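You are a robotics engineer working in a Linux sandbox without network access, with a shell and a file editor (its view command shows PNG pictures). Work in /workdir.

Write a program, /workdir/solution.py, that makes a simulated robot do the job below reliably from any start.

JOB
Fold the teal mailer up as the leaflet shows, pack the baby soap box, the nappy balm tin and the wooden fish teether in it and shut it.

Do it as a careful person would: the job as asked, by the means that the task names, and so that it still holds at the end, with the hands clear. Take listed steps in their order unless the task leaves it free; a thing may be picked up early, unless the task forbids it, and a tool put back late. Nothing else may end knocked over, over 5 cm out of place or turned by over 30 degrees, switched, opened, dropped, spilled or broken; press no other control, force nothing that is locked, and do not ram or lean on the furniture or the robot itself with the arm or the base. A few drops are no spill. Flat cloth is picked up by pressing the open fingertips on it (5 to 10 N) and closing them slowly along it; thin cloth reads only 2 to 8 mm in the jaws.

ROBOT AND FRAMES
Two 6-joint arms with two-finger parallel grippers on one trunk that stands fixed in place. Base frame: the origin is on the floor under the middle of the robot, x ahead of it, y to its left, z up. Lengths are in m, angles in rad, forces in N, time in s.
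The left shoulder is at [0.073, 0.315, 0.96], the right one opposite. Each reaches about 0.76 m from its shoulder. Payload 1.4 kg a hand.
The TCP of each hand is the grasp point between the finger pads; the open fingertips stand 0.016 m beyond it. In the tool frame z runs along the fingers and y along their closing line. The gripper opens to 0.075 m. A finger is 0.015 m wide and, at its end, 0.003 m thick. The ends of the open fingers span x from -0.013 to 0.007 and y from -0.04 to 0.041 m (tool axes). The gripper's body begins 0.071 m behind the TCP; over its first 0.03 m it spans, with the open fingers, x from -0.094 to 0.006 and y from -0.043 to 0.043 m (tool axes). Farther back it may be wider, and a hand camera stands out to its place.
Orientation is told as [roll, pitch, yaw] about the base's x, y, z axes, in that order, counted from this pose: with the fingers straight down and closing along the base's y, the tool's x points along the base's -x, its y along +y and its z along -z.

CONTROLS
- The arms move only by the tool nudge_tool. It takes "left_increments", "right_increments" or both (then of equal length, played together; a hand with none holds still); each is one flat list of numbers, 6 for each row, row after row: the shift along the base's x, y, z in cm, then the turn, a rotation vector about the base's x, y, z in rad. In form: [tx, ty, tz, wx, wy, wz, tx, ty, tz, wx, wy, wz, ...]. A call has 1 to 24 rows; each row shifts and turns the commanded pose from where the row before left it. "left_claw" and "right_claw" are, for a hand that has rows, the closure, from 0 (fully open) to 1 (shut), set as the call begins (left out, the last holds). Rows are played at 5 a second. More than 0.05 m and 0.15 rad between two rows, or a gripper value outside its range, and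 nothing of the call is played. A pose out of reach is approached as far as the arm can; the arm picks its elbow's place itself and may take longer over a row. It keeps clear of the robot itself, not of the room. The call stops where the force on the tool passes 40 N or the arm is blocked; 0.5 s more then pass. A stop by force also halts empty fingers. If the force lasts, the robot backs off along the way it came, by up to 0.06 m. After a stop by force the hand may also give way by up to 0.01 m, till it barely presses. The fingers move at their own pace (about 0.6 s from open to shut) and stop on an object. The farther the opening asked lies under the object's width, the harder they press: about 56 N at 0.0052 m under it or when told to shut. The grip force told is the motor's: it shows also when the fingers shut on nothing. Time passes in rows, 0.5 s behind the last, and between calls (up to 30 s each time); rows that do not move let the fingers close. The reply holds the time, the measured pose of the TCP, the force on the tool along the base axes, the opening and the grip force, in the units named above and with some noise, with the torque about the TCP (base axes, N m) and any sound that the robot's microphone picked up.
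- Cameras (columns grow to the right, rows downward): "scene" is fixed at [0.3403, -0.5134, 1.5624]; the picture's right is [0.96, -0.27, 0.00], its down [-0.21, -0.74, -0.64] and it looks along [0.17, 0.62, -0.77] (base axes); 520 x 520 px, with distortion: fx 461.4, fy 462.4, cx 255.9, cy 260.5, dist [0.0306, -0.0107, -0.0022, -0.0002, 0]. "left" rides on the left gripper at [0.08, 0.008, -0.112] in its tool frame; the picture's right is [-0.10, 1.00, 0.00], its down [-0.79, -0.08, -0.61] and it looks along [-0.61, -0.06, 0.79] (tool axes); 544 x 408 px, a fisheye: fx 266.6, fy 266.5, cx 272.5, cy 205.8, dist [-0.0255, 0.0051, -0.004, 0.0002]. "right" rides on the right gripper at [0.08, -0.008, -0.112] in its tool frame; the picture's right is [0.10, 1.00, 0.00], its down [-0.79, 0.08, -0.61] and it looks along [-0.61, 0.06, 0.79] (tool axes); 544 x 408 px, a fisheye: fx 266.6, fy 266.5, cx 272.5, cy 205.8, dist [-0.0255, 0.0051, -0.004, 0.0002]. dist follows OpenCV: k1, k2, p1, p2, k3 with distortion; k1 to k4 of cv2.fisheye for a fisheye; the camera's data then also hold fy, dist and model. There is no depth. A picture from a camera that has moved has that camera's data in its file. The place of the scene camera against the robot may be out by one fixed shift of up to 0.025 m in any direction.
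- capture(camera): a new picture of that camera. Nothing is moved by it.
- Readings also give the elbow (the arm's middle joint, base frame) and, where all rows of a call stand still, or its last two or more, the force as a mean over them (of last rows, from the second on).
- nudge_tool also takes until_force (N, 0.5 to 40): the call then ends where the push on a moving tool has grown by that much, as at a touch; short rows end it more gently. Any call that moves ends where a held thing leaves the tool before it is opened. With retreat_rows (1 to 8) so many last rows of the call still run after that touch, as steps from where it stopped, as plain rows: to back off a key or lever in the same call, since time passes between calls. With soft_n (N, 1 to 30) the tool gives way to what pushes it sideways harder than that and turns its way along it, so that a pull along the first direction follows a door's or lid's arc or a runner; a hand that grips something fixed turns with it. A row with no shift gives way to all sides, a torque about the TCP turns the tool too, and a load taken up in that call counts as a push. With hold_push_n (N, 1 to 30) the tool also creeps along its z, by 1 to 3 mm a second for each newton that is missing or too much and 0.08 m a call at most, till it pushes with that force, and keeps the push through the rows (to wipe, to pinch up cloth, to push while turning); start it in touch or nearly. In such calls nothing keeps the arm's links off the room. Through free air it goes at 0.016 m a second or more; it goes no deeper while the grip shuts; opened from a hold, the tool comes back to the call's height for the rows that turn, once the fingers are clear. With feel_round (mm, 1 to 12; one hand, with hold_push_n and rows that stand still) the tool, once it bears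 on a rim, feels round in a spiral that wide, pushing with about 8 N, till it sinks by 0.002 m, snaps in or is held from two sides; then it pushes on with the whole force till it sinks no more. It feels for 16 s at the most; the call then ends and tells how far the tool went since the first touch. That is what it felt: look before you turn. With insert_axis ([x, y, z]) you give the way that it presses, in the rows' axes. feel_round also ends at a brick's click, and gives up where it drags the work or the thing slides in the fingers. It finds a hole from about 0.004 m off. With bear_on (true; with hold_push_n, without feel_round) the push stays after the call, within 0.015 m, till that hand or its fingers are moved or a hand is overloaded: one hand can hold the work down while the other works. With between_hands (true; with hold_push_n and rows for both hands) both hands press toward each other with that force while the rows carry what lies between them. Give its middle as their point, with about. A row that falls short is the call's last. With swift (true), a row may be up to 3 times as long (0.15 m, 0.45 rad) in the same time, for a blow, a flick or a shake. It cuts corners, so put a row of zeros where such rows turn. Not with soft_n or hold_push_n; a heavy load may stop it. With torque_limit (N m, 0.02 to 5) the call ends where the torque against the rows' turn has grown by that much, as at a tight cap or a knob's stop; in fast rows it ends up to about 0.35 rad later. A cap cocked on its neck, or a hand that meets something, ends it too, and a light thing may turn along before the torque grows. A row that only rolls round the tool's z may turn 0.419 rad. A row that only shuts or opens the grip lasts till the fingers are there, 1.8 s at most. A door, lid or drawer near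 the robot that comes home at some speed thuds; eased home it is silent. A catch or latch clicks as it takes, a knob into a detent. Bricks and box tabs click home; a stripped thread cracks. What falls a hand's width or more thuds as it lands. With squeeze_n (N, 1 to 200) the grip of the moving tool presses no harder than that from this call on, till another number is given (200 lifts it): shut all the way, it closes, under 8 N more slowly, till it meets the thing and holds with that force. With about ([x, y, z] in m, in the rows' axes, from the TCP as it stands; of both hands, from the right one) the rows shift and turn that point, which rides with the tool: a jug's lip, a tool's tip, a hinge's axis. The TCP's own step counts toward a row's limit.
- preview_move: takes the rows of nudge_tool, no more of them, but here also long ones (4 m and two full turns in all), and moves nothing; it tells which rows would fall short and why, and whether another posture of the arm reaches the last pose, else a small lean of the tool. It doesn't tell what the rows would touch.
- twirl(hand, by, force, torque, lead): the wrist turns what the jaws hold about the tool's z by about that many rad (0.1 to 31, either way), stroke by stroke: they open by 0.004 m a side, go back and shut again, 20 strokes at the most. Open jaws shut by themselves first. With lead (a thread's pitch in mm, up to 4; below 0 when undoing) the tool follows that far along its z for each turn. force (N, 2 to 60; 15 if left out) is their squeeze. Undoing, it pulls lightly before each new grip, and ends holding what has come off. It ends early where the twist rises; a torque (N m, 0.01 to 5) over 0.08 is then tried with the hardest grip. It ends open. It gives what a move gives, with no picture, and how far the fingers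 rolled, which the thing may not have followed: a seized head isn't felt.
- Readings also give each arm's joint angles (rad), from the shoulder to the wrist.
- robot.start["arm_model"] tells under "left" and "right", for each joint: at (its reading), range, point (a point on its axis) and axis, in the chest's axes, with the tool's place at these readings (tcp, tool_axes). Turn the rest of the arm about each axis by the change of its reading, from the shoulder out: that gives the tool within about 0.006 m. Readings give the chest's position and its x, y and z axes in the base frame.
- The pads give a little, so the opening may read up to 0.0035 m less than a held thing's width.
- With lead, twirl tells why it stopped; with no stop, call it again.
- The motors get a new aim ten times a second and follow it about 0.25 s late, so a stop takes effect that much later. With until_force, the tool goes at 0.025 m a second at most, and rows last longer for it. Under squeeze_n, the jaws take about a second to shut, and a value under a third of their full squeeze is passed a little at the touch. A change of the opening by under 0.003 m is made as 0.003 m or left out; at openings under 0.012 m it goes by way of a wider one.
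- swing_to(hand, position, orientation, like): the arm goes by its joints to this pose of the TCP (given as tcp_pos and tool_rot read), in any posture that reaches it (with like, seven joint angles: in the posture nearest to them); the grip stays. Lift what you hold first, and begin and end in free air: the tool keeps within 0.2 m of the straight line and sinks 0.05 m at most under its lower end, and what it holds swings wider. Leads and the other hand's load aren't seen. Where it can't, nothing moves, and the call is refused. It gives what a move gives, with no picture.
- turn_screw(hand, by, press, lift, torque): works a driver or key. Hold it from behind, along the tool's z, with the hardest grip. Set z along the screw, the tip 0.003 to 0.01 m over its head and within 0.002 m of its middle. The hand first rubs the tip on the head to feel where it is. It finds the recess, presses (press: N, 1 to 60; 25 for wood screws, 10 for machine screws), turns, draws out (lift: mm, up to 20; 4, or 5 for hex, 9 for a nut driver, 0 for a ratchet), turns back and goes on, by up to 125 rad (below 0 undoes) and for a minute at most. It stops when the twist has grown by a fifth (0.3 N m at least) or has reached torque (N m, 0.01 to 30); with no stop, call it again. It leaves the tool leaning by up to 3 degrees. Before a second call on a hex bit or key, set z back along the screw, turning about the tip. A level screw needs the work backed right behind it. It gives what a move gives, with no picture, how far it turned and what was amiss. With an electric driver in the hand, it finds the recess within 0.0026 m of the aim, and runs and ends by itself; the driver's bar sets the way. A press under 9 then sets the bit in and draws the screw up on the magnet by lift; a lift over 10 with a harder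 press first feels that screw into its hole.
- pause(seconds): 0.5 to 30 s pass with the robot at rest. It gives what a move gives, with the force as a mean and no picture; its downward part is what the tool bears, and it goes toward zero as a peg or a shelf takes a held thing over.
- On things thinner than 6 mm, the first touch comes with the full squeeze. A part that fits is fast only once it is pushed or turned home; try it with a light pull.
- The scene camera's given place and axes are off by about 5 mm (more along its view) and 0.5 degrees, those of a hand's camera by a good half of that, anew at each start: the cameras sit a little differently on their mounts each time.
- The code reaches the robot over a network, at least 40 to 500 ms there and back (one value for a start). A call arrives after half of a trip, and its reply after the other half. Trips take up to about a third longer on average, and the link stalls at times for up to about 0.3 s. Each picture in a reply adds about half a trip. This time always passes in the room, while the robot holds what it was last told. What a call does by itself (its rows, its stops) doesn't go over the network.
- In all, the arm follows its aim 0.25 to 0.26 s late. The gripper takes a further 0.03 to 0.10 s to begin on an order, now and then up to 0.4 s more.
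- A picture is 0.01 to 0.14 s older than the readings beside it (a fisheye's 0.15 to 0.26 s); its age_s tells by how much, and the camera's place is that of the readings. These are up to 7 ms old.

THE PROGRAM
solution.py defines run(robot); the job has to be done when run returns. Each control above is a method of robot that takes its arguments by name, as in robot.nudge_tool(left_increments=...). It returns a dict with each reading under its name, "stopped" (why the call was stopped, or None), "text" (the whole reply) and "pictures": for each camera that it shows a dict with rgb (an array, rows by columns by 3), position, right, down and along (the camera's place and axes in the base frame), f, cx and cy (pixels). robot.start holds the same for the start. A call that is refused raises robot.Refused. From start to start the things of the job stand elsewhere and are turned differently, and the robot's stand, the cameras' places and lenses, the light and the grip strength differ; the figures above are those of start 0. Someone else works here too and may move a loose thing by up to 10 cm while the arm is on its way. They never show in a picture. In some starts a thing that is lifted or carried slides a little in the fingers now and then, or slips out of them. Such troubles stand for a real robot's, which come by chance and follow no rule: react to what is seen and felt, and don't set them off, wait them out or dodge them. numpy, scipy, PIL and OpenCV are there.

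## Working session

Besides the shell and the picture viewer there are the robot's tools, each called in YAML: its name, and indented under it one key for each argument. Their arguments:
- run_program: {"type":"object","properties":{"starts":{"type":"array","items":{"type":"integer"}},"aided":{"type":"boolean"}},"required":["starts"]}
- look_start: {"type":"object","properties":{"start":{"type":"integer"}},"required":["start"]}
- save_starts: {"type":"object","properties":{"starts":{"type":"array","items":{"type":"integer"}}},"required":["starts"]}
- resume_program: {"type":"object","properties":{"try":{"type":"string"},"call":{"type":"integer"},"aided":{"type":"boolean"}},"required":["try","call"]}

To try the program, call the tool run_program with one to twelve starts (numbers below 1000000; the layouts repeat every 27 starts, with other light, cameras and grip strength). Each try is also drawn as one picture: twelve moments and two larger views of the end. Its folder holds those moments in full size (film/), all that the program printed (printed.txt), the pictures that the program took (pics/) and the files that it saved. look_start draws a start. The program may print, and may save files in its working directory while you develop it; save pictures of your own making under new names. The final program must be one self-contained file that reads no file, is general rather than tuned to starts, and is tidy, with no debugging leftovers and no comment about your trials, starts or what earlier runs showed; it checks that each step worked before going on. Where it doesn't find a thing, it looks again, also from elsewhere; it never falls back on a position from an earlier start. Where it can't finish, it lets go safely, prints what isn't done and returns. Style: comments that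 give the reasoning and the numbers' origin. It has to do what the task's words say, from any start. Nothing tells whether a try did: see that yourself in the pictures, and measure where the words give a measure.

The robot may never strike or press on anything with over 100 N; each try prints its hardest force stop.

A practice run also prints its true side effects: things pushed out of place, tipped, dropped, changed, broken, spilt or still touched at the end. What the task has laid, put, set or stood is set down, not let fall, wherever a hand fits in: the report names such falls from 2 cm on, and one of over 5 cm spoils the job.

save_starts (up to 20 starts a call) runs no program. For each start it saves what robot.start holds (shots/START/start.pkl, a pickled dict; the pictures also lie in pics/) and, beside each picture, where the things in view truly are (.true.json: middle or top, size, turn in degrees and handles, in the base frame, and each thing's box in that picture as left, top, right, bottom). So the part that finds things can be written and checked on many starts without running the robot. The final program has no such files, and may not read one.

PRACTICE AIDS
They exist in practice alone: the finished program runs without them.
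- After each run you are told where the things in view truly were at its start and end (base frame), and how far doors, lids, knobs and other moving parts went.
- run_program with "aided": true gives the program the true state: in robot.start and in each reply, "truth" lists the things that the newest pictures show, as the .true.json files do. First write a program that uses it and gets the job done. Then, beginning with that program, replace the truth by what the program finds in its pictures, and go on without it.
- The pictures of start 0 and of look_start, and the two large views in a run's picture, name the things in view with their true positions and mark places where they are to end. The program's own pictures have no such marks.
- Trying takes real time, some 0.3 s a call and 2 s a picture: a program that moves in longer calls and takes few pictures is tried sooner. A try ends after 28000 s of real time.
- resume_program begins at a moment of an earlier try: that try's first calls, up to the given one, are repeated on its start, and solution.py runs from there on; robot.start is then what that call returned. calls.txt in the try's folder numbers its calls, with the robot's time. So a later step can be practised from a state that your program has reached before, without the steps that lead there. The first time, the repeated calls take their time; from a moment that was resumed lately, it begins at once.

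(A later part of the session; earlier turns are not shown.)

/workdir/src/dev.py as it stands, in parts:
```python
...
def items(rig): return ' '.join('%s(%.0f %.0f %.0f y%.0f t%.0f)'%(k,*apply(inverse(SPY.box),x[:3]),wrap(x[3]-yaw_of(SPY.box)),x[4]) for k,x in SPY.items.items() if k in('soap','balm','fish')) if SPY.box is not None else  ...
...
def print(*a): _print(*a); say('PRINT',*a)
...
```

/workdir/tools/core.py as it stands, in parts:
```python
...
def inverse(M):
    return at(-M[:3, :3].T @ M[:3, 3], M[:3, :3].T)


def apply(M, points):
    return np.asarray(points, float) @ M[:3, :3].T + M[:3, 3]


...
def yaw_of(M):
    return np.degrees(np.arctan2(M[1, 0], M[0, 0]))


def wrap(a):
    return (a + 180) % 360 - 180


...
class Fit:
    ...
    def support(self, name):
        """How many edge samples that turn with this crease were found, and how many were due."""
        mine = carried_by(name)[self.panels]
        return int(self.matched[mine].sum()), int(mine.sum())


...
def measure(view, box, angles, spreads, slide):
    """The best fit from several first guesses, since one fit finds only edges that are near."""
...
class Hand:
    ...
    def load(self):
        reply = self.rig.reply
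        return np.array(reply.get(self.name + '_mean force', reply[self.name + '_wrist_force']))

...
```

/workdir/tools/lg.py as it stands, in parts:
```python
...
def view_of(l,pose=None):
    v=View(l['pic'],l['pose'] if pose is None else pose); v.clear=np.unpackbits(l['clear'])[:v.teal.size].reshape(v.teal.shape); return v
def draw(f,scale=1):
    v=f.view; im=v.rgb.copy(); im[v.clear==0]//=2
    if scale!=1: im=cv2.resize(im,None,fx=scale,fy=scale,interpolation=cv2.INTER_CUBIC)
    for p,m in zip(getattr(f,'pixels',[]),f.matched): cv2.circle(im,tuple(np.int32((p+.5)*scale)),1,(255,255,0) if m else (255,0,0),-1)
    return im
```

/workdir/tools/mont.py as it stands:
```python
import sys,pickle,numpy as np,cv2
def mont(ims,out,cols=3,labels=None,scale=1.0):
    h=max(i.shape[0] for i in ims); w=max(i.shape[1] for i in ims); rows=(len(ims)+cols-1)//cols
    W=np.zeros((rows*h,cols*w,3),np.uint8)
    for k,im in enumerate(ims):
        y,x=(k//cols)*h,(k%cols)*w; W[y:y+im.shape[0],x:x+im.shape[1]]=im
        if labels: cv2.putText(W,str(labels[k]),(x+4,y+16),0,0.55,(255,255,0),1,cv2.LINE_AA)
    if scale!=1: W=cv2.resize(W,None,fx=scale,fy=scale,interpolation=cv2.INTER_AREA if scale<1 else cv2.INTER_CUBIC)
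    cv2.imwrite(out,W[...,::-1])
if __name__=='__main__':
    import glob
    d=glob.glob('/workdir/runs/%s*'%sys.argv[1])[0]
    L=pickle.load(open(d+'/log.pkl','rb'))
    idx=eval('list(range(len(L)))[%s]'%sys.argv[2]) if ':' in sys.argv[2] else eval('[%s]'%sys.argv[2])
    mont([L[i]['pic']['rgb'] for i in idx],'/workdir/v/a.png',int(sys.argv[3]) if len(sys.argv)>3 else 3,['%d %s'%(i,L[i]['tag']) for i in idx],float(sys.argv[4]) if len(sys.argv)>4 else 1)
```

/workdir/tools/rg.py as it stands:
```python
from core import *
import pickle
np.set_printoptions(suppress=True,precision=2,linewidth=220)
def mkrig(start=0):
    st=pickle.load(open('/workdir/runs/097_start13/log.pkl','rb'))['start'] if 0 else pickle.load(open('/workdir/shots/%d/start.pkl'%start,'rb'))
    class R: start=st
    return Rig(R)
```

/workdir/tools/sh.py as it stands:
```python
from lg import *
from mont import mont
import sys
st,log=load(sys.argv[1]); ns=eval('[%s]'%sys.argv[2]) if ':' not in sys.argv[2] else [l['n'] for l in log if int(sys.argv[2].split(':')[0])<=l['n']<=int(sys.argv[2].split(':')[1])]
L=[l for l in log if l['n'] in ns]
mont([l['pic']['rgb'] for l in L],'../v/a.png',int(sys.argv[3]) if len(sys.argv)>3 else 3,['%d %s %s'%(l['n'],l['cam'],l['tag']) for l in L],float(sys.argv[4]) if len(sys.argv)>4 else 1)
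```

```bash
cd /workdir; grep "picked\|released\|put_in" runs/115_start26/log.txt; sed -n '/==== pack_soap/,$p' runs/111_start15/log.txt | grep "released\|look \|====\|PRINT" | cut -c1-200 | head -40
```

```text
#600 picked baby soap box 47.5
  #601 put_in:1636 l [321 120  32] lag [0 1 3] F [ 1  3 -2] op 47.5 
  #602 put_in:1637 l [190 -22  33] lag [0 2 2] F [ 0  2 -2] op 47.5 
  #605 put_in:1646 l [44  0 80] lag [-2  2  0] F [ 4 -4  0] op 47.5 
#613 released soap(-41 3 12 y-90 t0) balm(-379 29 9 y79 t0) fish(559 54 9 y62 t0)
  #614 put_in:1653 l [42  5 86] lag [ 0 -3  2] F [ 0  0 -1] op 60.3 
==== pack_soap at call 572, t=844, real 813
#580 look pack left 281/326 err (0 3 0.3) moved (-0 0 0.3) back 89/89 lid -28/-28 | off: il 90/97 tl 90/82 
#584 look hold_front left 279/328 err (0 3 0.2) moved (0 -0 -0.1) front 87/90 back 89/89 lid -28/-28 | off: il 90/97 tl 90/82 
#600 look bring_back left 277/321 err (0 2 0.5) moved (-2 4 0.8) lid -27/-27 | off: il 90/97 tl 90/82 
#619 released soap(-43 3 12 y-90 t0) balm(-305 155 9 y-30 t0) fish(313 163 9 y-90 t0)
#623 look pack left 284/330 err (-1 3 0.3) moved (-2 0 -0.1) back 89/89 lid -26/-27 | off: il 90/97 tl 90/82 
==== pack_tin at call 625, t=911, real 861
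#628 look pack left 301/352 err (1 2 0.4) moved (2 -1 0.1) back 89/89 lid -27/-27 | off: il 90/97 tl 90/82 
#647 released soap(-43 3 12 y-90 t0) balm(41 1 12 y-30 t0) fish(313 163 9 y-90 t0)
#651 look pack left 284/331 err (-0 2 0.2) moved (-1 0 -0.2) back 89/89 lid -26/-27 | off: il 90/97 tl 90/82 
==== pack_fish at call 666, t=961, real 893
#671 look pack right 280/332 err (-0 3 0.1) moved (-1 1 -0.1) back 90/89 lid -28/-27 | off: il 90/97 tl 90/82 
#690 released soap(-60 5 12 y-94 t0) balm(61 3 12 y-28 t0) fish(-0 8 12 y-90 t0)
#694 look pack right 286/335 err (-0 1 0.5) moved (-0 -2 0.4) back 89/89 lid -27/-27 | off: il 90/97 tl 90/82 
==== fold_wing_right at call 696, t=1004, real 922
#699 look hold_side right 291/344 err (-1 2 0.3) moved (-1 1 -0.2) back 89/89 lid -27/-27 tuck -1/0 wr 12/10 wl 1/1 | off: il 90/97 tl 90/82 
#710 look pinch_tuck left 281/325 err (2 3 0.3) moved (3 0 -0.0) back 89/89 lid -27/-27 tuck 0/0? wr 9/10 wl -1/1 | off: il 90/97 tl 90/82 
#722 look fold_wing right 298/359 err (-1 5 -0.0) moved (1 -12 0.6) back 89/91 lid -2/-6 tuck 11/12 wr 5/3 wl 2/1 | off: il 90/97 tl 90/81 
#731 look fold_wing right 285/343 err (-2 3 0.1) moved (-2 -4 -0.4) back 90/91 lid -4/-6 tuck 9/11 wr 85/85 wl 1/1 | off: il 90/97 tl 90/81 
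==== fold_wing_left at call 733, t=1062, real 987
#740 look pinch_tuck right 278/325 err (-1 4 0.2) moved (4 -1 -0.2) back 90/91 lid -13/-15 tuck 17/15 wr 85/85 wl 2/1 | off: il 90/97 tl 90/81 
#748 look fold_wing left 258/312 err (3 2 0.6) moved (3 2 0.1) back 90/91 lid -13/-15 tuck 24/24 wr 84/85 wl 2/1 | off: il 90/97 tl 90/81 
#757 look fold_wing left 271/323 err (3 1 0.3) moved (1 2 0.0) back 90/91 lid -12/-13 tuck 23/22 wr 84/85 wl 84/84 | off: il 90/97 tl 90/81 
==== fold_tuck at call 759, t=1108, real 1034
#762 look hold_side left 263/303 err (2 2 0.3) moved (-2 0 -0.0) back 90/91 lid -11/-13 tuck 21/22 wr 84/85 wl 84/84 | off: il 90/97 tl 90/81 
#776 look fold_tuck right 234/273 err (-1 3 0.3) moved (-2 2 0.0) back 89/91 lid -13/-14 tuck 67/66 wr 85/85 wl 85/84 | off: il 90/97 tl 90/81 
==== shut_lid at call 778, t=1144, real 1080
#801 look lower_lid right 294/349 err (-0 4 -0.2) moved (1 1 -0.2) back 92/91 lid 36/41 tuck 69/66 wr 87/87 wl 85/88? | off: il 90/97 tl 90/82 
#822 look tuck_in right 198/227 err (1 2 -0.4) moved (-7 18 10.7) back 90/90 lid 63/62 tuck 89/104 wr 87/88 wl 85/88? | off: tl 90/83 
PRINT shut_lid: the lid does not go down; trying again
#860 look hold_side left 273/314 err (1 2 0.4) moved (-36 27 18.5) back 91/89 lid 62/64 tuck 88/102 wr 87/88 wl 85/88 | off:  
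#885 look tuck_in right 176/201 err (-2 1 -0.0) moved (-3 17 9.1) back 89/88 lid 74/74 tuck 135/99 wr 86/88 wl 85/89 | off:  
PRINT shut_lid: the lid does not go down; trying again
#923 look hold_side left 346/383 err (1 2 0.3) moved (1 13 6.5) back 91/90 lid 77/78 tuck 89/98 wr 86/89 wl 85/89 | off:  
PRINT FAILED in shut_lid 940 Failed('the lid does not go down')
```

```bash
cd /workdir; sed -n '/==== shut_lid/,$p' runs/111_start15/log.txt | grep -v "^ *File\|Traceback\|^    [a-z~^]\|let_go\|relax" | sed 's/  */ /g; s/?//g' | cut -c1-170 | head -42
```

```text
==== shut_lid at call 778, t=1144, real 1080
 #780 lower_lid:1795 r [156 96 181] lag [-1 0 1] F [ 0 -4 -2] op 0.0 wr=85 lid=-14 wl=84 tuck=66 box(1 -3 -0.3)
 #782 lower_lid:1796 r [-29 94 142] lag [-1 2 -1] F [ 2 -4 -1] op 0.0 wr=85 lid=-14 wl=84 tuck=66 box(1 -3 -0.3)
 #784 lower_lid:1800 r [-29 56 150] lag [-1 -4 1] F [-1 4 0] op 0.0 wr=85 wl=84 tuck=66 box(1 -3 -0.3)
 #786 lower_lid:1800 r [-30 31 146] lag [ 0 -3 1] F [0 3 0] op 0.0 wr=85 lid=13 wl=84 tuck=66 box(1 -3 -0.3)
 #788 lower_lid:1800 r [-32 12 139] lag [ 2 -6 -2] F [1 0 0] op 0.0 wr=85 lid=26 wl=85 tuck=66 box(1 -3 -0.3)
 #790 lower_lid:1800 r [-33 1 129] lag [ 3 -13 -7] F [2 3 3] op 0.0 wr=86 lid=35 wl=88 tuck=66 box(1 -3 -0.3)
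 #792 lower_lid:1800 r [-33 -26 104] lag [ 3 -1 -1] F [-3 6 1] op 0.0 wr=88 lid=63 wl=89 tuck=66 box(1 -3 -0.3)
 #794 lower_lid:1800 r [-29 -40 80] lag [-1 5 0] F [0 1 3] op 0.0 wr=89 lid=77 wl=89 tuck=66 box(1 -3 -0.3)
 #796 lower_lid:1801 r [-29 28 148] lag [-1 0 0] F [ 2 -3 -1] op 0.0 wr=87 lid=41 wl=88 tuck=66 box(1 -3 -0.1)
 #798 lower_lid:1802 r [-29 29 181] lag [-1 -1 4] F [ 0 0 -1] op 0.0 wr=87 lid=41 wl=88 tuck=66 box(1 -3 0.2)
#801 look lower_lid right 294/349 err (-0 4 -0.2) moved (1 1 -0.2) back 92/91 lid 36/41 tuck 69/66 wr 87/87 wl 85/88 | off: il 90/97 tl 90/82 
 #804 tuck_in:1812 r [ 27 -8 182] lag [-2 -1 -1] F [-1 -1 -1] op 74.7 wr=87 lid=41 wl=88 tuck=66 box(0 -4 0.1)
 #806 tuck_in:1813 r [ 27 -9 137] lag [-2 0 -1] F [-1 0 1] op 74.7 wr=87 lid=41 wl=88 tuck=66 box(0 -4 0.1)
 #808 tuck_in:1818 r [ 27 -20 111] lag [-2 4 2] F [-1 1 1] op 69.6 wr=88 lid=54 wl=88 tuck=73 box(0 -4 0.1)
 #810 tuck_in:1818 r [ 29 -19 103] lag [-4 8 3] F [-2 1 2] op 61.8 wr=88 lid=57 wl=88 tuck=89 box(0 -4 0.2)
 #812 tuck_in:1818 r [ 29 -16 99] lag [-4 10 4] F [-1 -1 2] op 54.0 wr=88 lid=60 wl=88 tuck=104 box(-0 -2 1.2)
 #814 tuck_in:1818 r [ 29 -11 98] lag [-4 8 4] F [-1 -1 3] op 44.4 wr=88 lid=62 wl=88 tuck=107 box(-2 5 4.9)
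 #816 tuck_in:1819 r [ 30 -10 95] lag [-5 7 5] F [-2 -1 1] op 35.5 wr=88 lid=64 wl=88 tuck=104 box(-4 11 8.3)
 ! 817 stopped in row 1 (right hand): the held thing left the tool; the commanded pose is now the measured one
 ! 818 stopped in row 2 (right hand): the held thing left the tool; the commanded pose is now the measured one
 #820 tuck_in:1820 r [27 -8 97] lag [-2 4 1] F [ 3 -2 2] op 27.8 wr=88 lid=62 wl=88 tuck=105 box(-7 16 10.9)
#822 look tuck_in right 198/227 err (1 2 -0.4) moved (-7 18 10.7) back 90/90 lid 63/62 tuck 89/104 wr 87/88 wl 85/88 | off: tl 90/83 
 #825 tuck_in:1823 r [ 25 -17 73] lag [0 3 1] F [ 2 -4 7] op 27.8 wr=88 lid=78 wl=88 tuck=109 box(-8 12 8.2)
 #827 tuck_in:1827 r [ 24 -21 72] lag [1 0 1] F [ 1 1 -3] op 34.8 wr=88 lid=77 wl=88 tuck=99 box(-8 12 7.9)
 #829 tuck_in:1827 r [ 25 -30 73] lag [0 5 3] F [ 1 -4 1] op 43.7 wr=88 lid=77 wl=88 tuck=98 box(-7 10 7.0)
 #831 tuck_in:1828 r [ 24 -41 82] lag [ 1 2 -1] F [ 2 -3 1] op 51.8 wr=88 lid=77 wl=88 tuck=98 box(-7 10 7.0)
 #833 tuck_in:1829 r [ 24 -46 87] lag [ 1 0 -2] F [ 2 -4 0] op 59.6 wr=88 lid=76 wl=88 tuck=98 box(-7 10 7.0)
 #835 shut_lid:1843 r [ 22 -45 83] lag [ 3 -6 -6] F [-1 2 6] op 59.6 wr=89 lid=78 wl=88 tuck=98 box(-7 10 7.0)
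 #837 shut_lid:1843 r [ 21 -46 79] lag [ 4 -7 -15] F [ 2 -2 20] op 59.6 wr=89 lid=81 wl=88 tuck=96 box(-7 10 6.9)
PRINT shut_lid: the lid does not go down; trying again
#860 look hold_side left 273/314 err (1 2 0.4) moved (-36 27 18.5) back 91/89 lid 62/64 tuck 88/102 wr 87/88 wl 85/88 | off: 
#867 touch left [ 97. -21.5 62.8] F [ 5. 0. 21.]
 #869 tuck_in:1812 r [ 25 -23 122] lag [ 0 1 -2] F [ 1 -6 -1] op 75.1 wr=88 lid=64 wl=89 tuck=102 box(2 -2 -0.1)
 #871 tuck_in:1813 r [ 24 -22 81] lag [ 1 0 -5] F [ 0 -4 3] op 75.1 wr=88 lid=65 wl=89 tuck=102 box(2 -2 -0.1)
 #873 tuck_in:1818 r [ 23 -11 112] lag [ 2 -5 0] F [-2 5 0] op 69.9 wr=88 lid=65 wl=89 tuck=102 box(2 -2 -0.2)
 #875 tuck_in:1818 r [ 24 -12 107] lag [ 1 0 -1] F [-1 5 1] op 62.2 wr=88 lid=66 wl=89 tuck=102 box(2 -2 -0.4)
 #877 tuck_in:1818 r [ 25 -16 101] lag [ 0 10 2] F [ 1 -1 2] op 54.4 wr=88 lid=69 wl=89 tuck=101 box(2 -1 0.2)
 #879 tuck_in:1818 r [ 26 -12 99] lag [-1 9 3] F [1 0 3] op 44.8 wr=88 lid=72 wl=89 tuck=99 box(1 8 4.8)
 #881 tuck_in:1819 r [ 26 -11 97] lag [-1 7 2] F [2 1 2] op 34.8 wr=88 lid=73 wl=89 tuck=99 box(-0 13 7.8)
 #883 tuck_in:1820 r [ 26 -13 94] lag [-1 8 4] F [1 0 1] op 27.8 wr=88 lid=74 wl=89 tuck=99 box(-1 15 8.5)
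#885 look tuck_in right 176/201 err (-2 1 -0.0) moved (-3 17 9.1) back 89/88 lid 74/74 tuck 135/99 wr 86/88 wl 85/89 | off: 
```

```bash
cd /workdir/tools; cat lg.py; python3 - <<'E'
from lg import *
from core import *
np.set_printoptions(suppress=True,precision=1,linewidth=200)
st,log=load('111_start15')
for l in log:
    if l['n']>690 and l['box'] is not None and (l['n'] in(694,722,757,776,801,822,837,838,860,885,923) or l['n']>930):
        print(l['n'],l['cam'],l['tag'],{k:(apply(inverse(l['box']),x[:3]).round(),round(wrap(x[3]-yaw_of(l['box']))),round(x[4])) for k,x in l['items'].items() if k in('soap','balm','fish')},{k:round(l['ang'][k],1) for k in('lid','tuck','wing left','wing right','front','inner left','top left')},l['tilt'])
E
```

```text
from core import *
import pickle,glob,time
np.set_printoptions(suppress=True,precision=3,linewidth=220)
def load(run):
    d=pickle.load(open(glob.glob('/workdir/runs/%s*/log.pkl'%run if '_' not in run else '/workdir/runs/%s/log.pkl'%run)[0],'rb'))
    for l in d['log']:
        if isinstance(l['pic']['rgb'],bytes): l['pic']['rgb']=cv2.imdecode(np.frombuffer(l['pic']['rgb'],np.uint8),1)
    return d['start'],d['log']
def view_of(l,pose=None):
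    v=View(l['pic'],l['pose'] if pose is None else pose); v.clear=np.unpackbits(l['clear'])[:v.teal.size].reshape(v.teal.shape); return v
def draw(f,scale=1):
    v=f.view; im=v.rgb.copy(); im[v.clear==0]//=2
    if scale!=1: im=cv2.resize(im,None,fx=scale,fy=scale,interpolation=cv2.INTER_CUBIC)
    for p,m in zip(getattr(f,'pixels',[]),f.matched): cv2.circle(im,tuple(np.int32((p+.5)*scale)),1,(255,255,0) if m else (255,0,0),-1)
    return im
694 right pack {'soap': (array([-60.,   5.,  12.]), -94, 0), 'balm': (array([61.,  3., 12.]), -28, 0), 'fish': (array([-0.,  8., 12.]), -90, 0)} {'lid': -27.1, 'tuck': 0.1, 'wing left': 1.0, 'wing right': 10.4, 'front': 89.7, 'inner left': 97.1, 'top left': 82.1} 0
722 right fold_wing {'soap': (array([-60.,   5.,  12.]), -94, 0), 'balm': (array([62.,  3., 12.]), -28, 0), 'fish': (array([ 0.,  8., 12.]), -90, 0)} {'lid': -6.1, 'tuck': 12.2, 'wing left': 0.9, 'wing right': 3.4, 'front': 89.8, 'inner left': 97.3, 'top left': 81.9} 0
757 left fold_wing {'soap': (array([-59.,   3.,  12.]), -93, 0), 'balm': (array([63.,  1., 12.]), -27, 0), 'fish': (array([-0.,  5., 12.]), -90, 0)} {'lid': -13.0, 'tuck': 22.1, 'wing left': 84.4, 'wing right': 84.7, 'front': 89.8, 'inner left': 97.5, 'top left': 81.7} 0
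776 right fold_tuck {'soap': (array([-60.,   3.,  12.]), -93, 0), 'balm': (array([62.,  2., 12.]), -27, 0), 'fish': (array([-1.,  5., 12.]), -90, 0)} {'lid': -14.4, 'tuck': 66.0, 'wing left': 84.3, 'wing right': 84.7, 'front': 89.8, 'inner left': 97.4, 'top left': 81.8} 0
801 right lower_lid {'soap': (array([-60.,   4.,  12.]), -93, 0), 'balm': (array([61.,  1., 12.]), -27, 0), 'fish': (array([-0.,  5., 12.]), -90, 0)} {'lid': 40.9, 'tuck': 65.5, 'wing left': 88.5, 'wing right': 87.3, 'front': 89.9, 'inner left': 97.3, 'top left': 82.3} 0
822 right tuck_in {'soap': (array([-60.,   3.,  12.]), -93, 0), 'balm': (array([63., -4., 12.]), -29, 0), 'fish': (array([ 1.,  4., 12.]), -91, 0)} {'lid': 61.8, 'tuck': 104.4, 'wing left': 88.5, 'wing right': 88.2, 'front': 89.9, 'inner left': 95.8, 'top left': 83.6} 0
837 scene shut_lid:1843 {'soap': (array([-59.,   3.,  12.]), -93, 0), 'balm': (array([63., -3., 12.]), -29, 0), 'fish': (array([ 0.,  4., 12.]), -91, 0)} {'lid': 81.2, 'tuck': 95.9, 'wing left': 88.5, 'wing right': 88.6, 'front': 88.6, 'inner left': 95.8, 'top left': 95.2} 0
860 left hold_side {'soap': (array([-59.,   4.,  12.]), -94, 0), 'balm': (array([68., -1., 12.]), -29, 0), 'fish': (array([ 2.,  3., 12.]), -93, 0)} {'lid': 63.6, 'tuck': 101.5, 'wing left': 88.2, 'wing right': 88.2, 'front': 88.9, 'inner left': 95.8, 'top left': 94.9} 0
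885 right tuck_in {'soap': (array([-59.,   3.,  12.]), -94, 0), 'balm': (array([69., -7., 12.]), -30, 0), 'fish': (array([  3., -14.,  12.]), -101, 0)} {'lid': 73.5, 'tuck': 99.2, 'wing left': 88.9, 'wing right': 88.4, 'front': 89.1, 'inner left': 95.8, 'top left': 94.0} 0
923 left hold_side {'soap': (array([-59.,   4.,  12.]), -94, 0), 'balm': (array([69., -5., 12.]), -31, 0), 'fish': (array([  1., -26.,  12.]), -108, 0)} {'lid': 77.9, 'tuck': 98.3, 'wing left': 88.6, 'wing right': 88.7, 'front': 89.0, 'inner left': 95.8, 'top left': 93.9} 0
936 scene shut_lid:1841 {'soap': (array([-59.,   4.,  12.]), -94, 0), 'balm': (array([69., -5., 12.]), -30, 0), 'fish': (array([ -2., -26.,  12.]), -108, 0)} {'lid': 77.6, 'tuck': 98.5, 'wing left': 103.1, 'wing right': 88.6, 'front': 89.0, 'inner left': 95.8, 'top left': 94.8} 0
938 scene shut_lid:1843 {'soap': (array([-59.,   4.,  12.]), -94, 0), 'balm': (array([69., -5., 13.]), -30, 1), 'fish': (array([ -2., -26.,  12.]), -108, 0)} {'lid': 78.1, 'tuck': 98.2, 'wing left': 103.7, 'wing right': 88.5, 'front': 89.0, 'inner left': 95.8, 'top left': 94.8} 0
940 scene shut_lid:1843 {'soap': (array([-59.,   4.,  12.]), -94, 0), 'balm': (array([69., -5., 13.]), -30, 2), 'fish': (array([ -2., -26.,  12.]), -108, 0)} {'lid': 78.4, 'tuck': 98.1, 'wing left': 104.0, 'wing right': 88.2, 'front': 89.0, 'inner left': 95.8, 'top left': 94.8} 0
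941 scene  {'soap': (array([-59.,   4.,  12.]), -94, 0), 'balm': (array([69., -5., 13.]), -30, 3), 'fish': (array([ -2., -26.,  12.]), -108, 0)} {'lid': 78.4, 'tuck': 98.0, 'wing left': 104.0, 'wing right': 88.2, 'front': 89.0, 'inner left': 95.8, 'top left': 94.8} 0
942 left  {'soap': (array([-59.,   4.,  12.]), -94, 0), 'balm': (array([69., -5., 13.]), -30, 3), 'fish': (array([ -2., -26.,  12.]), -108, 0)} {'lid': 78.5, 'tuck': 98.0, 'wing left': 104.0, 'wing right': 88.2, 'front': 89.0, 'inner left': 95.8, 'top left': 94.8} 0
943 right  {'soap': (array([-59.,   4.,  12.]), -94, 0), 'balm': (array([69., -5., 13.]), -30, 3), 'fish': (array([ -2., -26.,  12.]), -108, 0)} {'lid': 78.5, 'tuck': 98.0, 'wing left': 104.0, 'wing right': 88.2, 'front': 89.0, 'inner left': 95.8, 'top left': 94.8} 0
```

```bash
cd /workdir/tools; python3 sh.py 111_start15 822,838,860,923 2 1.2
```

```text
(no output)
```

View /workdir/v/a.png

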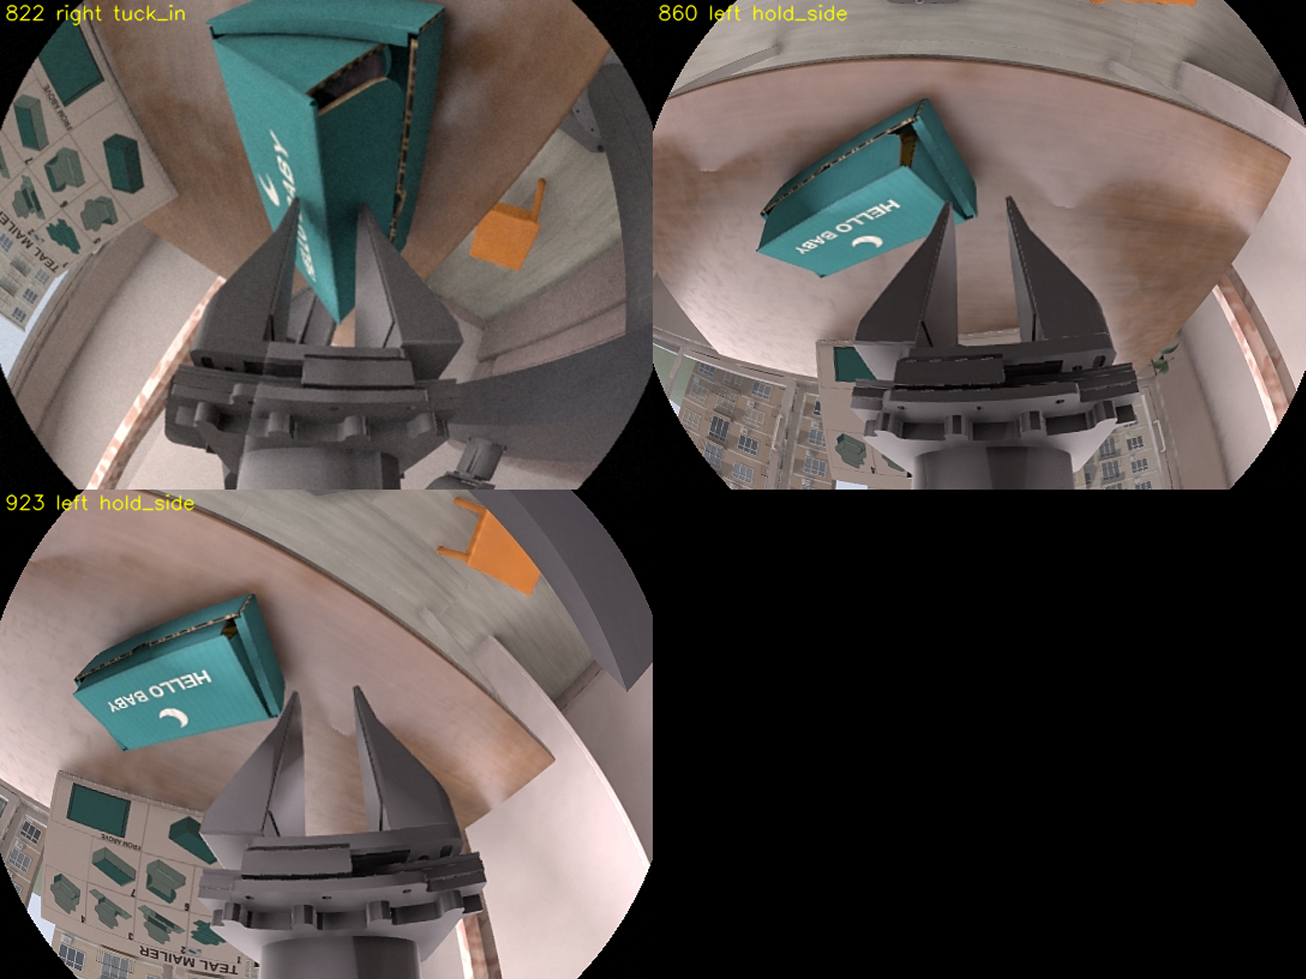

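```bash
cd /workdir; sed -n '/==== shut_lid/,$p' runs/111_start21/log.txt | grep -v "^ *File\|Traceback\|^    [a-z~^]\|let_go\|relax\|lower_lid:" | sed 's/  */ /g; s/?//g' | cut -c1-150 | head -42
```

```text
==== shut_lid at call 621, t=1000, real 861
#644 look lower_lid right 287/346 err (-1 2 -0.4) moved (1 -0 -0.3) back 90/91 lid 38/41 tuck 64/67 wr 87/87 wl 86/88 | off: 
 #647 tuck_in:1812 r [ 27 -12 181] lag [-2 0 1] F [ 3 -4 -1] op 75.0 wl=88 lid=41 tuck=67 wr=87 box(1 -2 0.4)
 #649 tuck_in:1813 r [ 26 -10 137] lag [-1 -1 0] F [0 0 1] op 75.0 wl=88 lid=41 tuck=67 wr=87 box(1 -2 0.4)
 #651 tuck_in:1818 r [ 26 -19 112] lag [-1 3 0] F [-2 3 2] op 70.2 wl=89 lid=52 tuck=77 wr=88 box(1 -2 0.5)
 #653 tuck_in:1818 r [ 28 -17 104] lag [-3 6 2] F [-2 -1 2] op 62.3 wl=89 lid=55 tuck=90 wr=88 box(1 -1 1.0)
 #655 tuck_in:1818 r [ 28 -14 100] lag [-3 8 3] F [-1 0 1] op 54.3 wl=89 lid=57 tuck=107 wr=88 box(1 -0 1.5)
 #657 tuck_in:1818 r [ 28 -12 98] lag [-3 9 3] F [-1 -2 3] op 44.7 wl=89 lid=59 tuck=116 wr=88 box(-0 2 2.9)
 #659 tuck_in:1819 r [ 28 -10 96] lag [-3 6 3] F [-1 -1 3] op 34.8 wl=89 lid=60 tuck=111 wr=88 box(-3 10 7.3)
 #661 tuck_in:1820 r [ 27 -10 95] lag [-2 5 3] F [-1 0 1] op 28.4 wl=89 lid=61 tuck=122 wr=88 box(-3 10 7.4)
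#663 look tuck_in right 157/181 err (-0 0 0.1) moved (-3 11 7.2) back 90/91 lid 61/61 tuck 123/121 wr 87/88 wl 86/89 | off: 
 #666 tuck_in:1823 r [ 27 -23 66] lag [-2 8 8] F [ 0 -2 3] op 28.4 wl=89 lid=81 tuck=121 wr=89 box(-1 6 3.9)
 #668 tuck_in:1827 r [ 27 -24 69] lag [-2 4 5] F [0 0 0] op 35.2 wl=89 lid=78 tuck=109 wr=89 box(-1 6 3.9)
 #670 tuck_in:1827 r [ 27 -27 74] lag [-2 1 2] F [ 0 0 -1] op 44.2 wl=89 lid=76 tuck=99 wr=88 box(-1 6 2.9)
 #672 tuck_in:1828 r [ 28 -42 79] lag [-3 3 2] F [ 2 -2 0] op 52.1 wl=89 lid=75 tuck=99 wr=88 box(-1 6 2.9)
 #674 tuck_in:1829 r [ 28 -46 84] lag [-3 0 1] F [ 2 -3 1] op 60.3 wl=89 lid=75 tuck=99 wr=88 box(-1 6 2.9)
 #676 shut_lid:1843 r [ 26 -49 78] lag [-1 -2 0] F [0 0 3] op 60.3 wl=89 lid=78 tuck=98 wr=89 box(-1 6 2.9)
 #678 shut_lid:1843 r [ 26 -51 65] lag [-1 -2 -1] F [2 0 4] op 60.3 wl=89 lid=88 tuck=92 wr=89 box(-2 6 3.5)
 #680 shut_lid:1843 r [ 28 -52 59] lag [-3 0 5] F [ 1 -1 4] op 60.3 wl=89 lid=90 tuck=89 wr=89 box(-2 6 3.5)
 #682 shut_lid:1846 r [ 26 -52 128] lag [-1 -1 2] F [ 0 1 -2] op 60.3 wl=89 lid=90 tuck=89 wr=89 box(-1 5 3.4)
 #686 shut_lid:1848 l [105 -22 123] lag [1 0 1] F [-1 1 -1] op 0.0 wl=89 lid=90 tuck=89 wr=89 box(-1 6 3.5)
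 #688 shut_lid:1849 l [105 -22 129] lag [1 0 1] F [ 0 -1 0] op 0.0 wl=89 lid=90 tuck=89 wr=89 box(-1 6 3.5)
 #690 shut_lid:1849 l [338 -27 199] lag [2 0 1] F [ 0 -1 -2] op 0.0 wl=89 lid=90 tuck=89 wr=89 box(-1 6 3.4)
#693 look shut_lid right 338/400 err (0 1 -0.4) moved (-1 6 3.1) lid 83/90 tuck 86/89 | off: 
PRINT shut_lid: the lid has not stayed shut; trying again
#713 look hold_side left 345/399 err (1 0 0.2) moved (1 -0 0.6) back 92/91 lid 80/90 tuck 89/89 wr 87/89 wl 86/89 | off: 
#721 touch left [ 95.5 -21.8 63.3] F [ 1. -0. 16.]
 #723 shut_lid:1841 r [ 26 -48 126] lag [-1 -1 -1] F [ 1 -2 -1] op 60.1 wl=89 lid=90 tuck=89 wr=89 box(-1 -0 -0.2)
 #725 shut_lid:1843 r [ 28 -53 76] lag [-3 2 1] F [ 1 -1 2] op 60.1 wl=89 lid=90 tuck=89 wr=89 box(-1 -0 -0.2)
 #727 shut_lid:1843 r [ 28 -55 62] lag [-3 2 1] F [0 0 1] op 60.1 wl=89 lid=90 tuck=89 wr=89 box(-1 -0 -0.2)
 #729 shut_lid:1843 r [ 29 -56 59] lag [-4 3 4] F [ 1 -2 6] op 60.1 wl=89 lid=91 tuck=88 wr=89 box(-1 -0 -0.2)
 #731 shut_lid:1846 r [ 26 -51 128] lag [-1 -2 2] F [-1 3 0] op 60.1 wl=89 lid=91 tuck=88 wr=89 box(-1 -0 -0.2)
 #735 shut_lid:1848 l [105 -21 122] lag [ 1 -1 1] F [-1 -1 -1] op 0.0 wl=89 lid=91 tuck=88 wr=89 box(-1 -0 -0.2)
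 #737 shut_lid:1849 l [106 -22 129] lag [0 0 1] F [ 0 0 -2] op 0.0 wl=89 lid=91 tuck=88 wr=89 box(-1 -0 -0.2)
 #739 shut_lid:1849 l [340 -11 199] lag [ 1 -1 1] F [0 3 0] op 0.0 wl=89 lid=91 tuck=88 wr=89 box(-1 -0 -0.2)
#742 look shut_lid right 338/400 err (3 0 -0.4) moved (1 -0 -0.6) lid 79/91 tuck 90/88 | off: 
PRINT shut_lid: the lid has not stayed shut; trying again
#762 look hold_side left 344/397 err (4 1 0.1) moved (1 0 0.6) back 92/91 lid 80/91 tuck 90/88 wr 87/89 wl 86/89 | off: 
#770 touch left [ 95.3 -20.7 63.8] F [ 1. 2. 16.]
 #772 shut_lid:1841 r [ 27 -49 125] lag [-2 0 0] F [ 1 -4 0] op 60.1 wl=89 lid=91 tuck=88 wr=89 box(-4 -1 -0.1)
 #774 shut_lid:1843 r [ 28 -53 76] lag [-3 2 2] F [0 0 1] op 60.1 wl=89 lid=91 tuck=88 wr=89 box(-4 -1 -0.1)
 #776 shut_lid:1843 r [ 28 -55 63] lag [-3 2 1] F [1 0 1] op 60.1 wl=89 lid=91 tuck=88 wr=89 box(-4 -1 -0.1)
```

```bash
cd /workdir/tools; cat m1.py; python3 - <<'E'
from lg import *
from mont import mont
st,log=load('111_start21')
ims=[]
for l in log:
    if l['n'] in(693,742) and l['cam']!='scene':
        v=view_of(l); box,ang=l['guess']
        for lid,tuck in ((42,70),(76,98),(89,90)):
            f=measure(v,box,{**ang,'lid':lid,'tuck':tuck},{'lid':4,'tuck':4},8)
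            print(l['n'],lid,f.score,f.faults,f.matched.sum(),len(f.matched),f.angles['lid'],f.angles['tuck'],f.x[3:9],f.support('lid'),np.sqrt(np.diag(f.doubt))[-2:])
            if lid>50: ims.append(draw(f,2.2)[50:600,100:900])
mont(ims,'../v/a.png',2,['']*4,1)
E
```

```text
from lg import *
import sys
def short(n): return ''.join(w[0] for w in n.split()) if ' ' in n else n[:5]
def rel(A,B):
    d=inverse(A)@B; return '(%.0f %.0f %.1f)'%(d[0,3],d[1,3],yaw_of(d))
for run in sys.argv[1:]:
    st,log=load(run)
    for l in log:
        if 'spreads' not in l or l['box'] is None: continue
        v=view_of(l); box,ang=l['guess']; t=time.time()
        f0=Fit(v,box,ang,l['spreads'],l['slide']); f=measure(v,box,ang,l['spreads'],l['slide']); T=l['G']@l['box']
        bad=[h for h in l['spreads'] if abs(f.angles[h]-l['ang'].get(h,0))>5]
        if f.score!=f0.score or bad or not f.good(.75):
            print(run,l['n'],l['tag'],'%.1fs'%(time.time()-t),'%d/%d->%d/%d'%(f0.matched.sum(),len(f0.matched),f.matched.sum(),len(f.matched)),'faults %d %d'%(f0.faults,f.faults),'gain %d'%(f.score-f0.score),rel(T,f.box),' '.join('%s %d>%d/%d%s%s'%(short(h),f0.angles[h],f.angles[h],l['ang'].get(h,0),'' if h in l['seen'] else '?',list(f0.support(h))+list(f.support(h))) for h in l['spreads'] if h in bad or abs(f0.angles[h]-f.angles[h])>3))
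693 42 -99.78000000000002 175.68 253 335 41.65573286307056 70.00015828753565 [ 0.254  0.096 -1.478 -0.216 -0.026  0.004] (26, 79) [0.395 4.   ]
693 76 1.4199999999999875 86.48 293 351 79.99489122129437 97.96390744319285 [ 0.23   0.069 -1.307 -0.049 -0.086  0.006] (42, 69) [1.203 3.996]
693 89 10.919999999999987 90.48 338 400 82.51197609389109 86.10882278926866 [ 0.221  0.057 -0.982  0.008 -0.093  0.007] (78, 105) [0.985 0.782]
742 42 -106.98 187.68 269 355 43.09805270117593 69.95294826758087 [ 0.021 -0.032 -0.755 -0.133 -0.124 -0.015] (40, 106) [1.254 3.995]
742 76 7.039999999999992 94.36 338 400 78.83265245901606 90.16185287778855 [ 0.004 -0.047 -0.626 -0.057 -0.182 -0.013] (81, 110) [1.134 0.739]
742 89 6.340000000000003 98.36 349 415 81.200255813386 89.50680562266015 [ 0.008 -0.048 -0.538 -0.044 -0.16  -0.013] (83, 110) [0.921 0.747]
```

View /workdir/v/a.png

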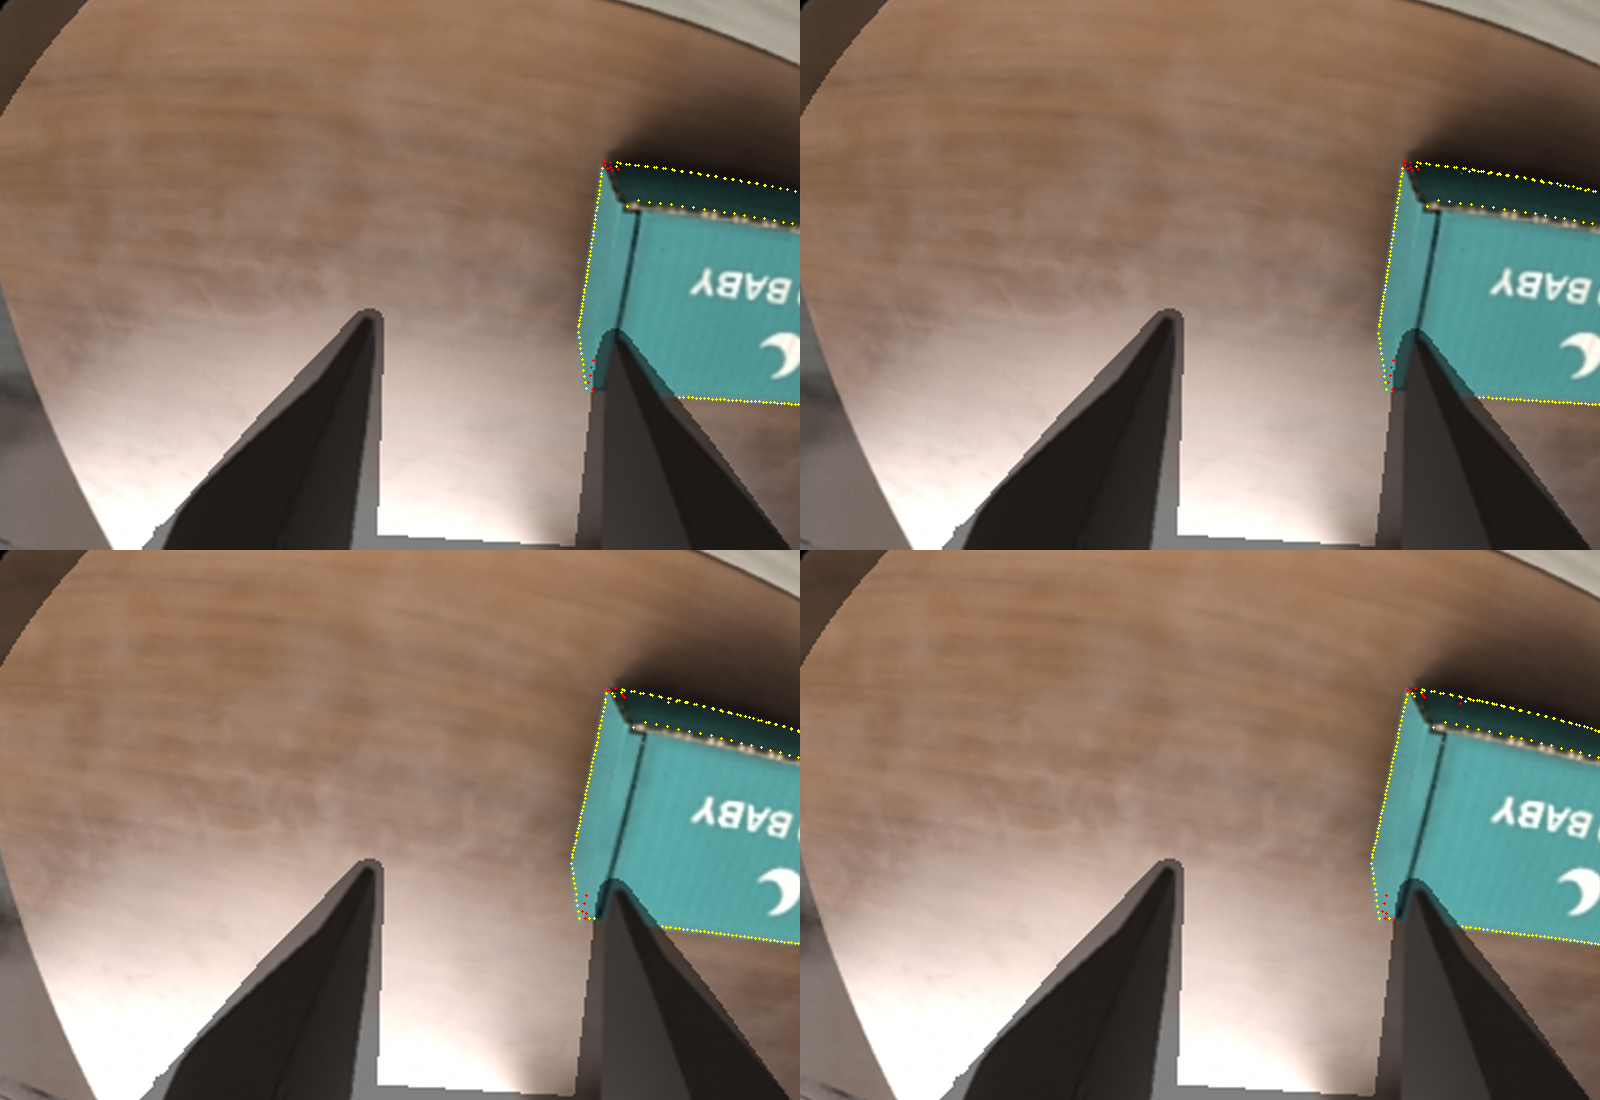

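```bash
cd /workdir; grep -h -A2 "look hold_side" runs/1{05,08,09,11}_*/log.txt | grep "look hold\|touch" | sed 's/ moved.*//' | cut -c1-80 | paste - - | head -20; grep -H "look lower_lid\|look tuck_in" runs/1{0,1}*/log.txt | sed 's/runs.//; s/.log.txt//; s/ wr .*//' | cut -c1-150; cat tools/mg.py | head -40
```

```text
#699 look hold_side right 291/344 err (-1 2 0.3)	#707 touch right [ 97.  -20.1  63.2] F [ 1.  1. 15.]
#762 look hold_side left 263/303 err (2 2 0.3)	#769 touch left [ 97.9 -22.1  64.1] F [ 3.  2. 17.]
#860 look hold_side left 273/314 err (1 2 0.4)	#867 touch left [ 97.  -21.5  62.8] F [ 5.  0. 21.]
#923 look hold_side left 346/383 err (1 2 0.3)	#934 touch left [ 88.9 -20.7  58.6] F [ 1. -0. 15.]
#541 look hold_side right 292/350 err (-2 0 -0.2)	#549 touch right [ 96.6 -21.2  63.6] F [ 0.  1. 15.]
#604 look hold_side left 259/311 err (1 1 0.6)	#612 touch left [ 97.5 -22.5  63.8] F [ 1.  1. 17.]
#713 look hold_side left 345/399 err (1 0 0.2)	#721 touch left [ 95.5 -21.8  63.3] F [ 1. -0. 16.]
#762 look hold_side left 344/397 err (4 1 0.1)	#770 touch left [ 95.3 -20.7  63.8] F [ 1.  2. 16.]
111_start15:#801 look lower_lid right 294/349 err (-0 4 -0.2) moved (1 1 -0.2) back 92/91 lid 36/41 tuck 69/66
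111_start15:#822 look tuck_in right 198/227 err (1 2 -0.4) moved (-7 18 10.7) back 90/90 lid 63/62 tuck 89/104
111_start15:#885 look tuck_in right 176/201 err (-2 1 -0.0) moved (-3 17 9.1) back 89/88 lid 74/74 tuck 135/99
111_start21:#644 look lower_lid right 287/346 err (-1 2 -0.4) moved (1 -0 -0.3) back 90/91 lid 38/41 tuck 64/67
111_start21:#663 look tuck_in right 157/181 err (-0 0 0.1) moved (-3 11 7.2) back 90/91? lid 61/61 tuck 123/121
# margins of all poses, offline
import core,traceback,sys
from rg import *
rec={}
_order=Hand.order
def order(s,M,push):
    f=[f for f in traceback.extract_stack() if f.name not in('order','plan','move','travel','fly','follow','rise','touch','press_on','withdraw','look','rest','<listcomp>','grip','relax','hold_side')][-1]
    q,m=s.arm.solve(inverse(s.arm.stand())@M); m2=s.margin(s.to_own(M)); k=(f.name,f.lineno,s.name[0])
    if m2<rec.get(k,(9,))[0]: rec[k]=(m2,m,int(np.argmin(np.minimum(q-s.arm.limits[:,0],s.arm.limits[:,1]-q))),s.to_own(M)[:3,3].round())
    return M
Hand.order=order
Hand.place=lambda s: s.aim if hasattr(s,'aim') else s.arm.truly(s.joints())
Hand.load=lambda s: np.zeros(3)
Hand.touch=lambda s,M,p: (s.move(shift(M,0,0,5),M),M)[1]
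Hand.opening=lambda s: 2.5 if s.jaws==0 else s.jaws
def play(s,paths,jaws,**o):
    s.heard='click'
    for h,j in jaws.items():
        if j is not None: h.jaws=j
Rig.play=play
class F:
    score=0; error=np.eye(4)
    def __init__(s,v=None,box=None,*a): s.box=box
    def good(s,x): return True
    def support(s,n): return 30,30
def look(rig,hand,spreads,M=OVERVIEW,slide=8,guesses=({},)):
    rig.angles={**dict.fromkeys(spreads,0),**rig.angles,**guesses[-1]}
    if M is not None: hand.fly(M)
    return F()
core.look=look; core.Fit=F; Rig.view=lambda s,h: None
steps=STEPS[2:] if len(sys.argv)<3 else [s for s in STEPS if s[1].__name__ in sys.argv[2:]]
for x,y,yaw in ((418,0,-90),(405,15,-87),(405,-15,-93),(432,15,-93),(432,-15,-87)):
    rig=mkrig(); rig.angles={'front':89,'back':89,'lid':-28,'tuck':0,'wing right':12}
    for h in rig.hands: h.rest()
    for _,f,*a in steps:
        if f.__name__=='pack': continue
        rig.box=on_table(x-(25 if f.__name__ in('lift_wing','raise_back','raise_front') else 0),y,yaw)
        try: f(rig,*[getattr(rig,n) for n in a])
        except Failed as e: print(f.__name__,e)
for k,v in rec.items():
```

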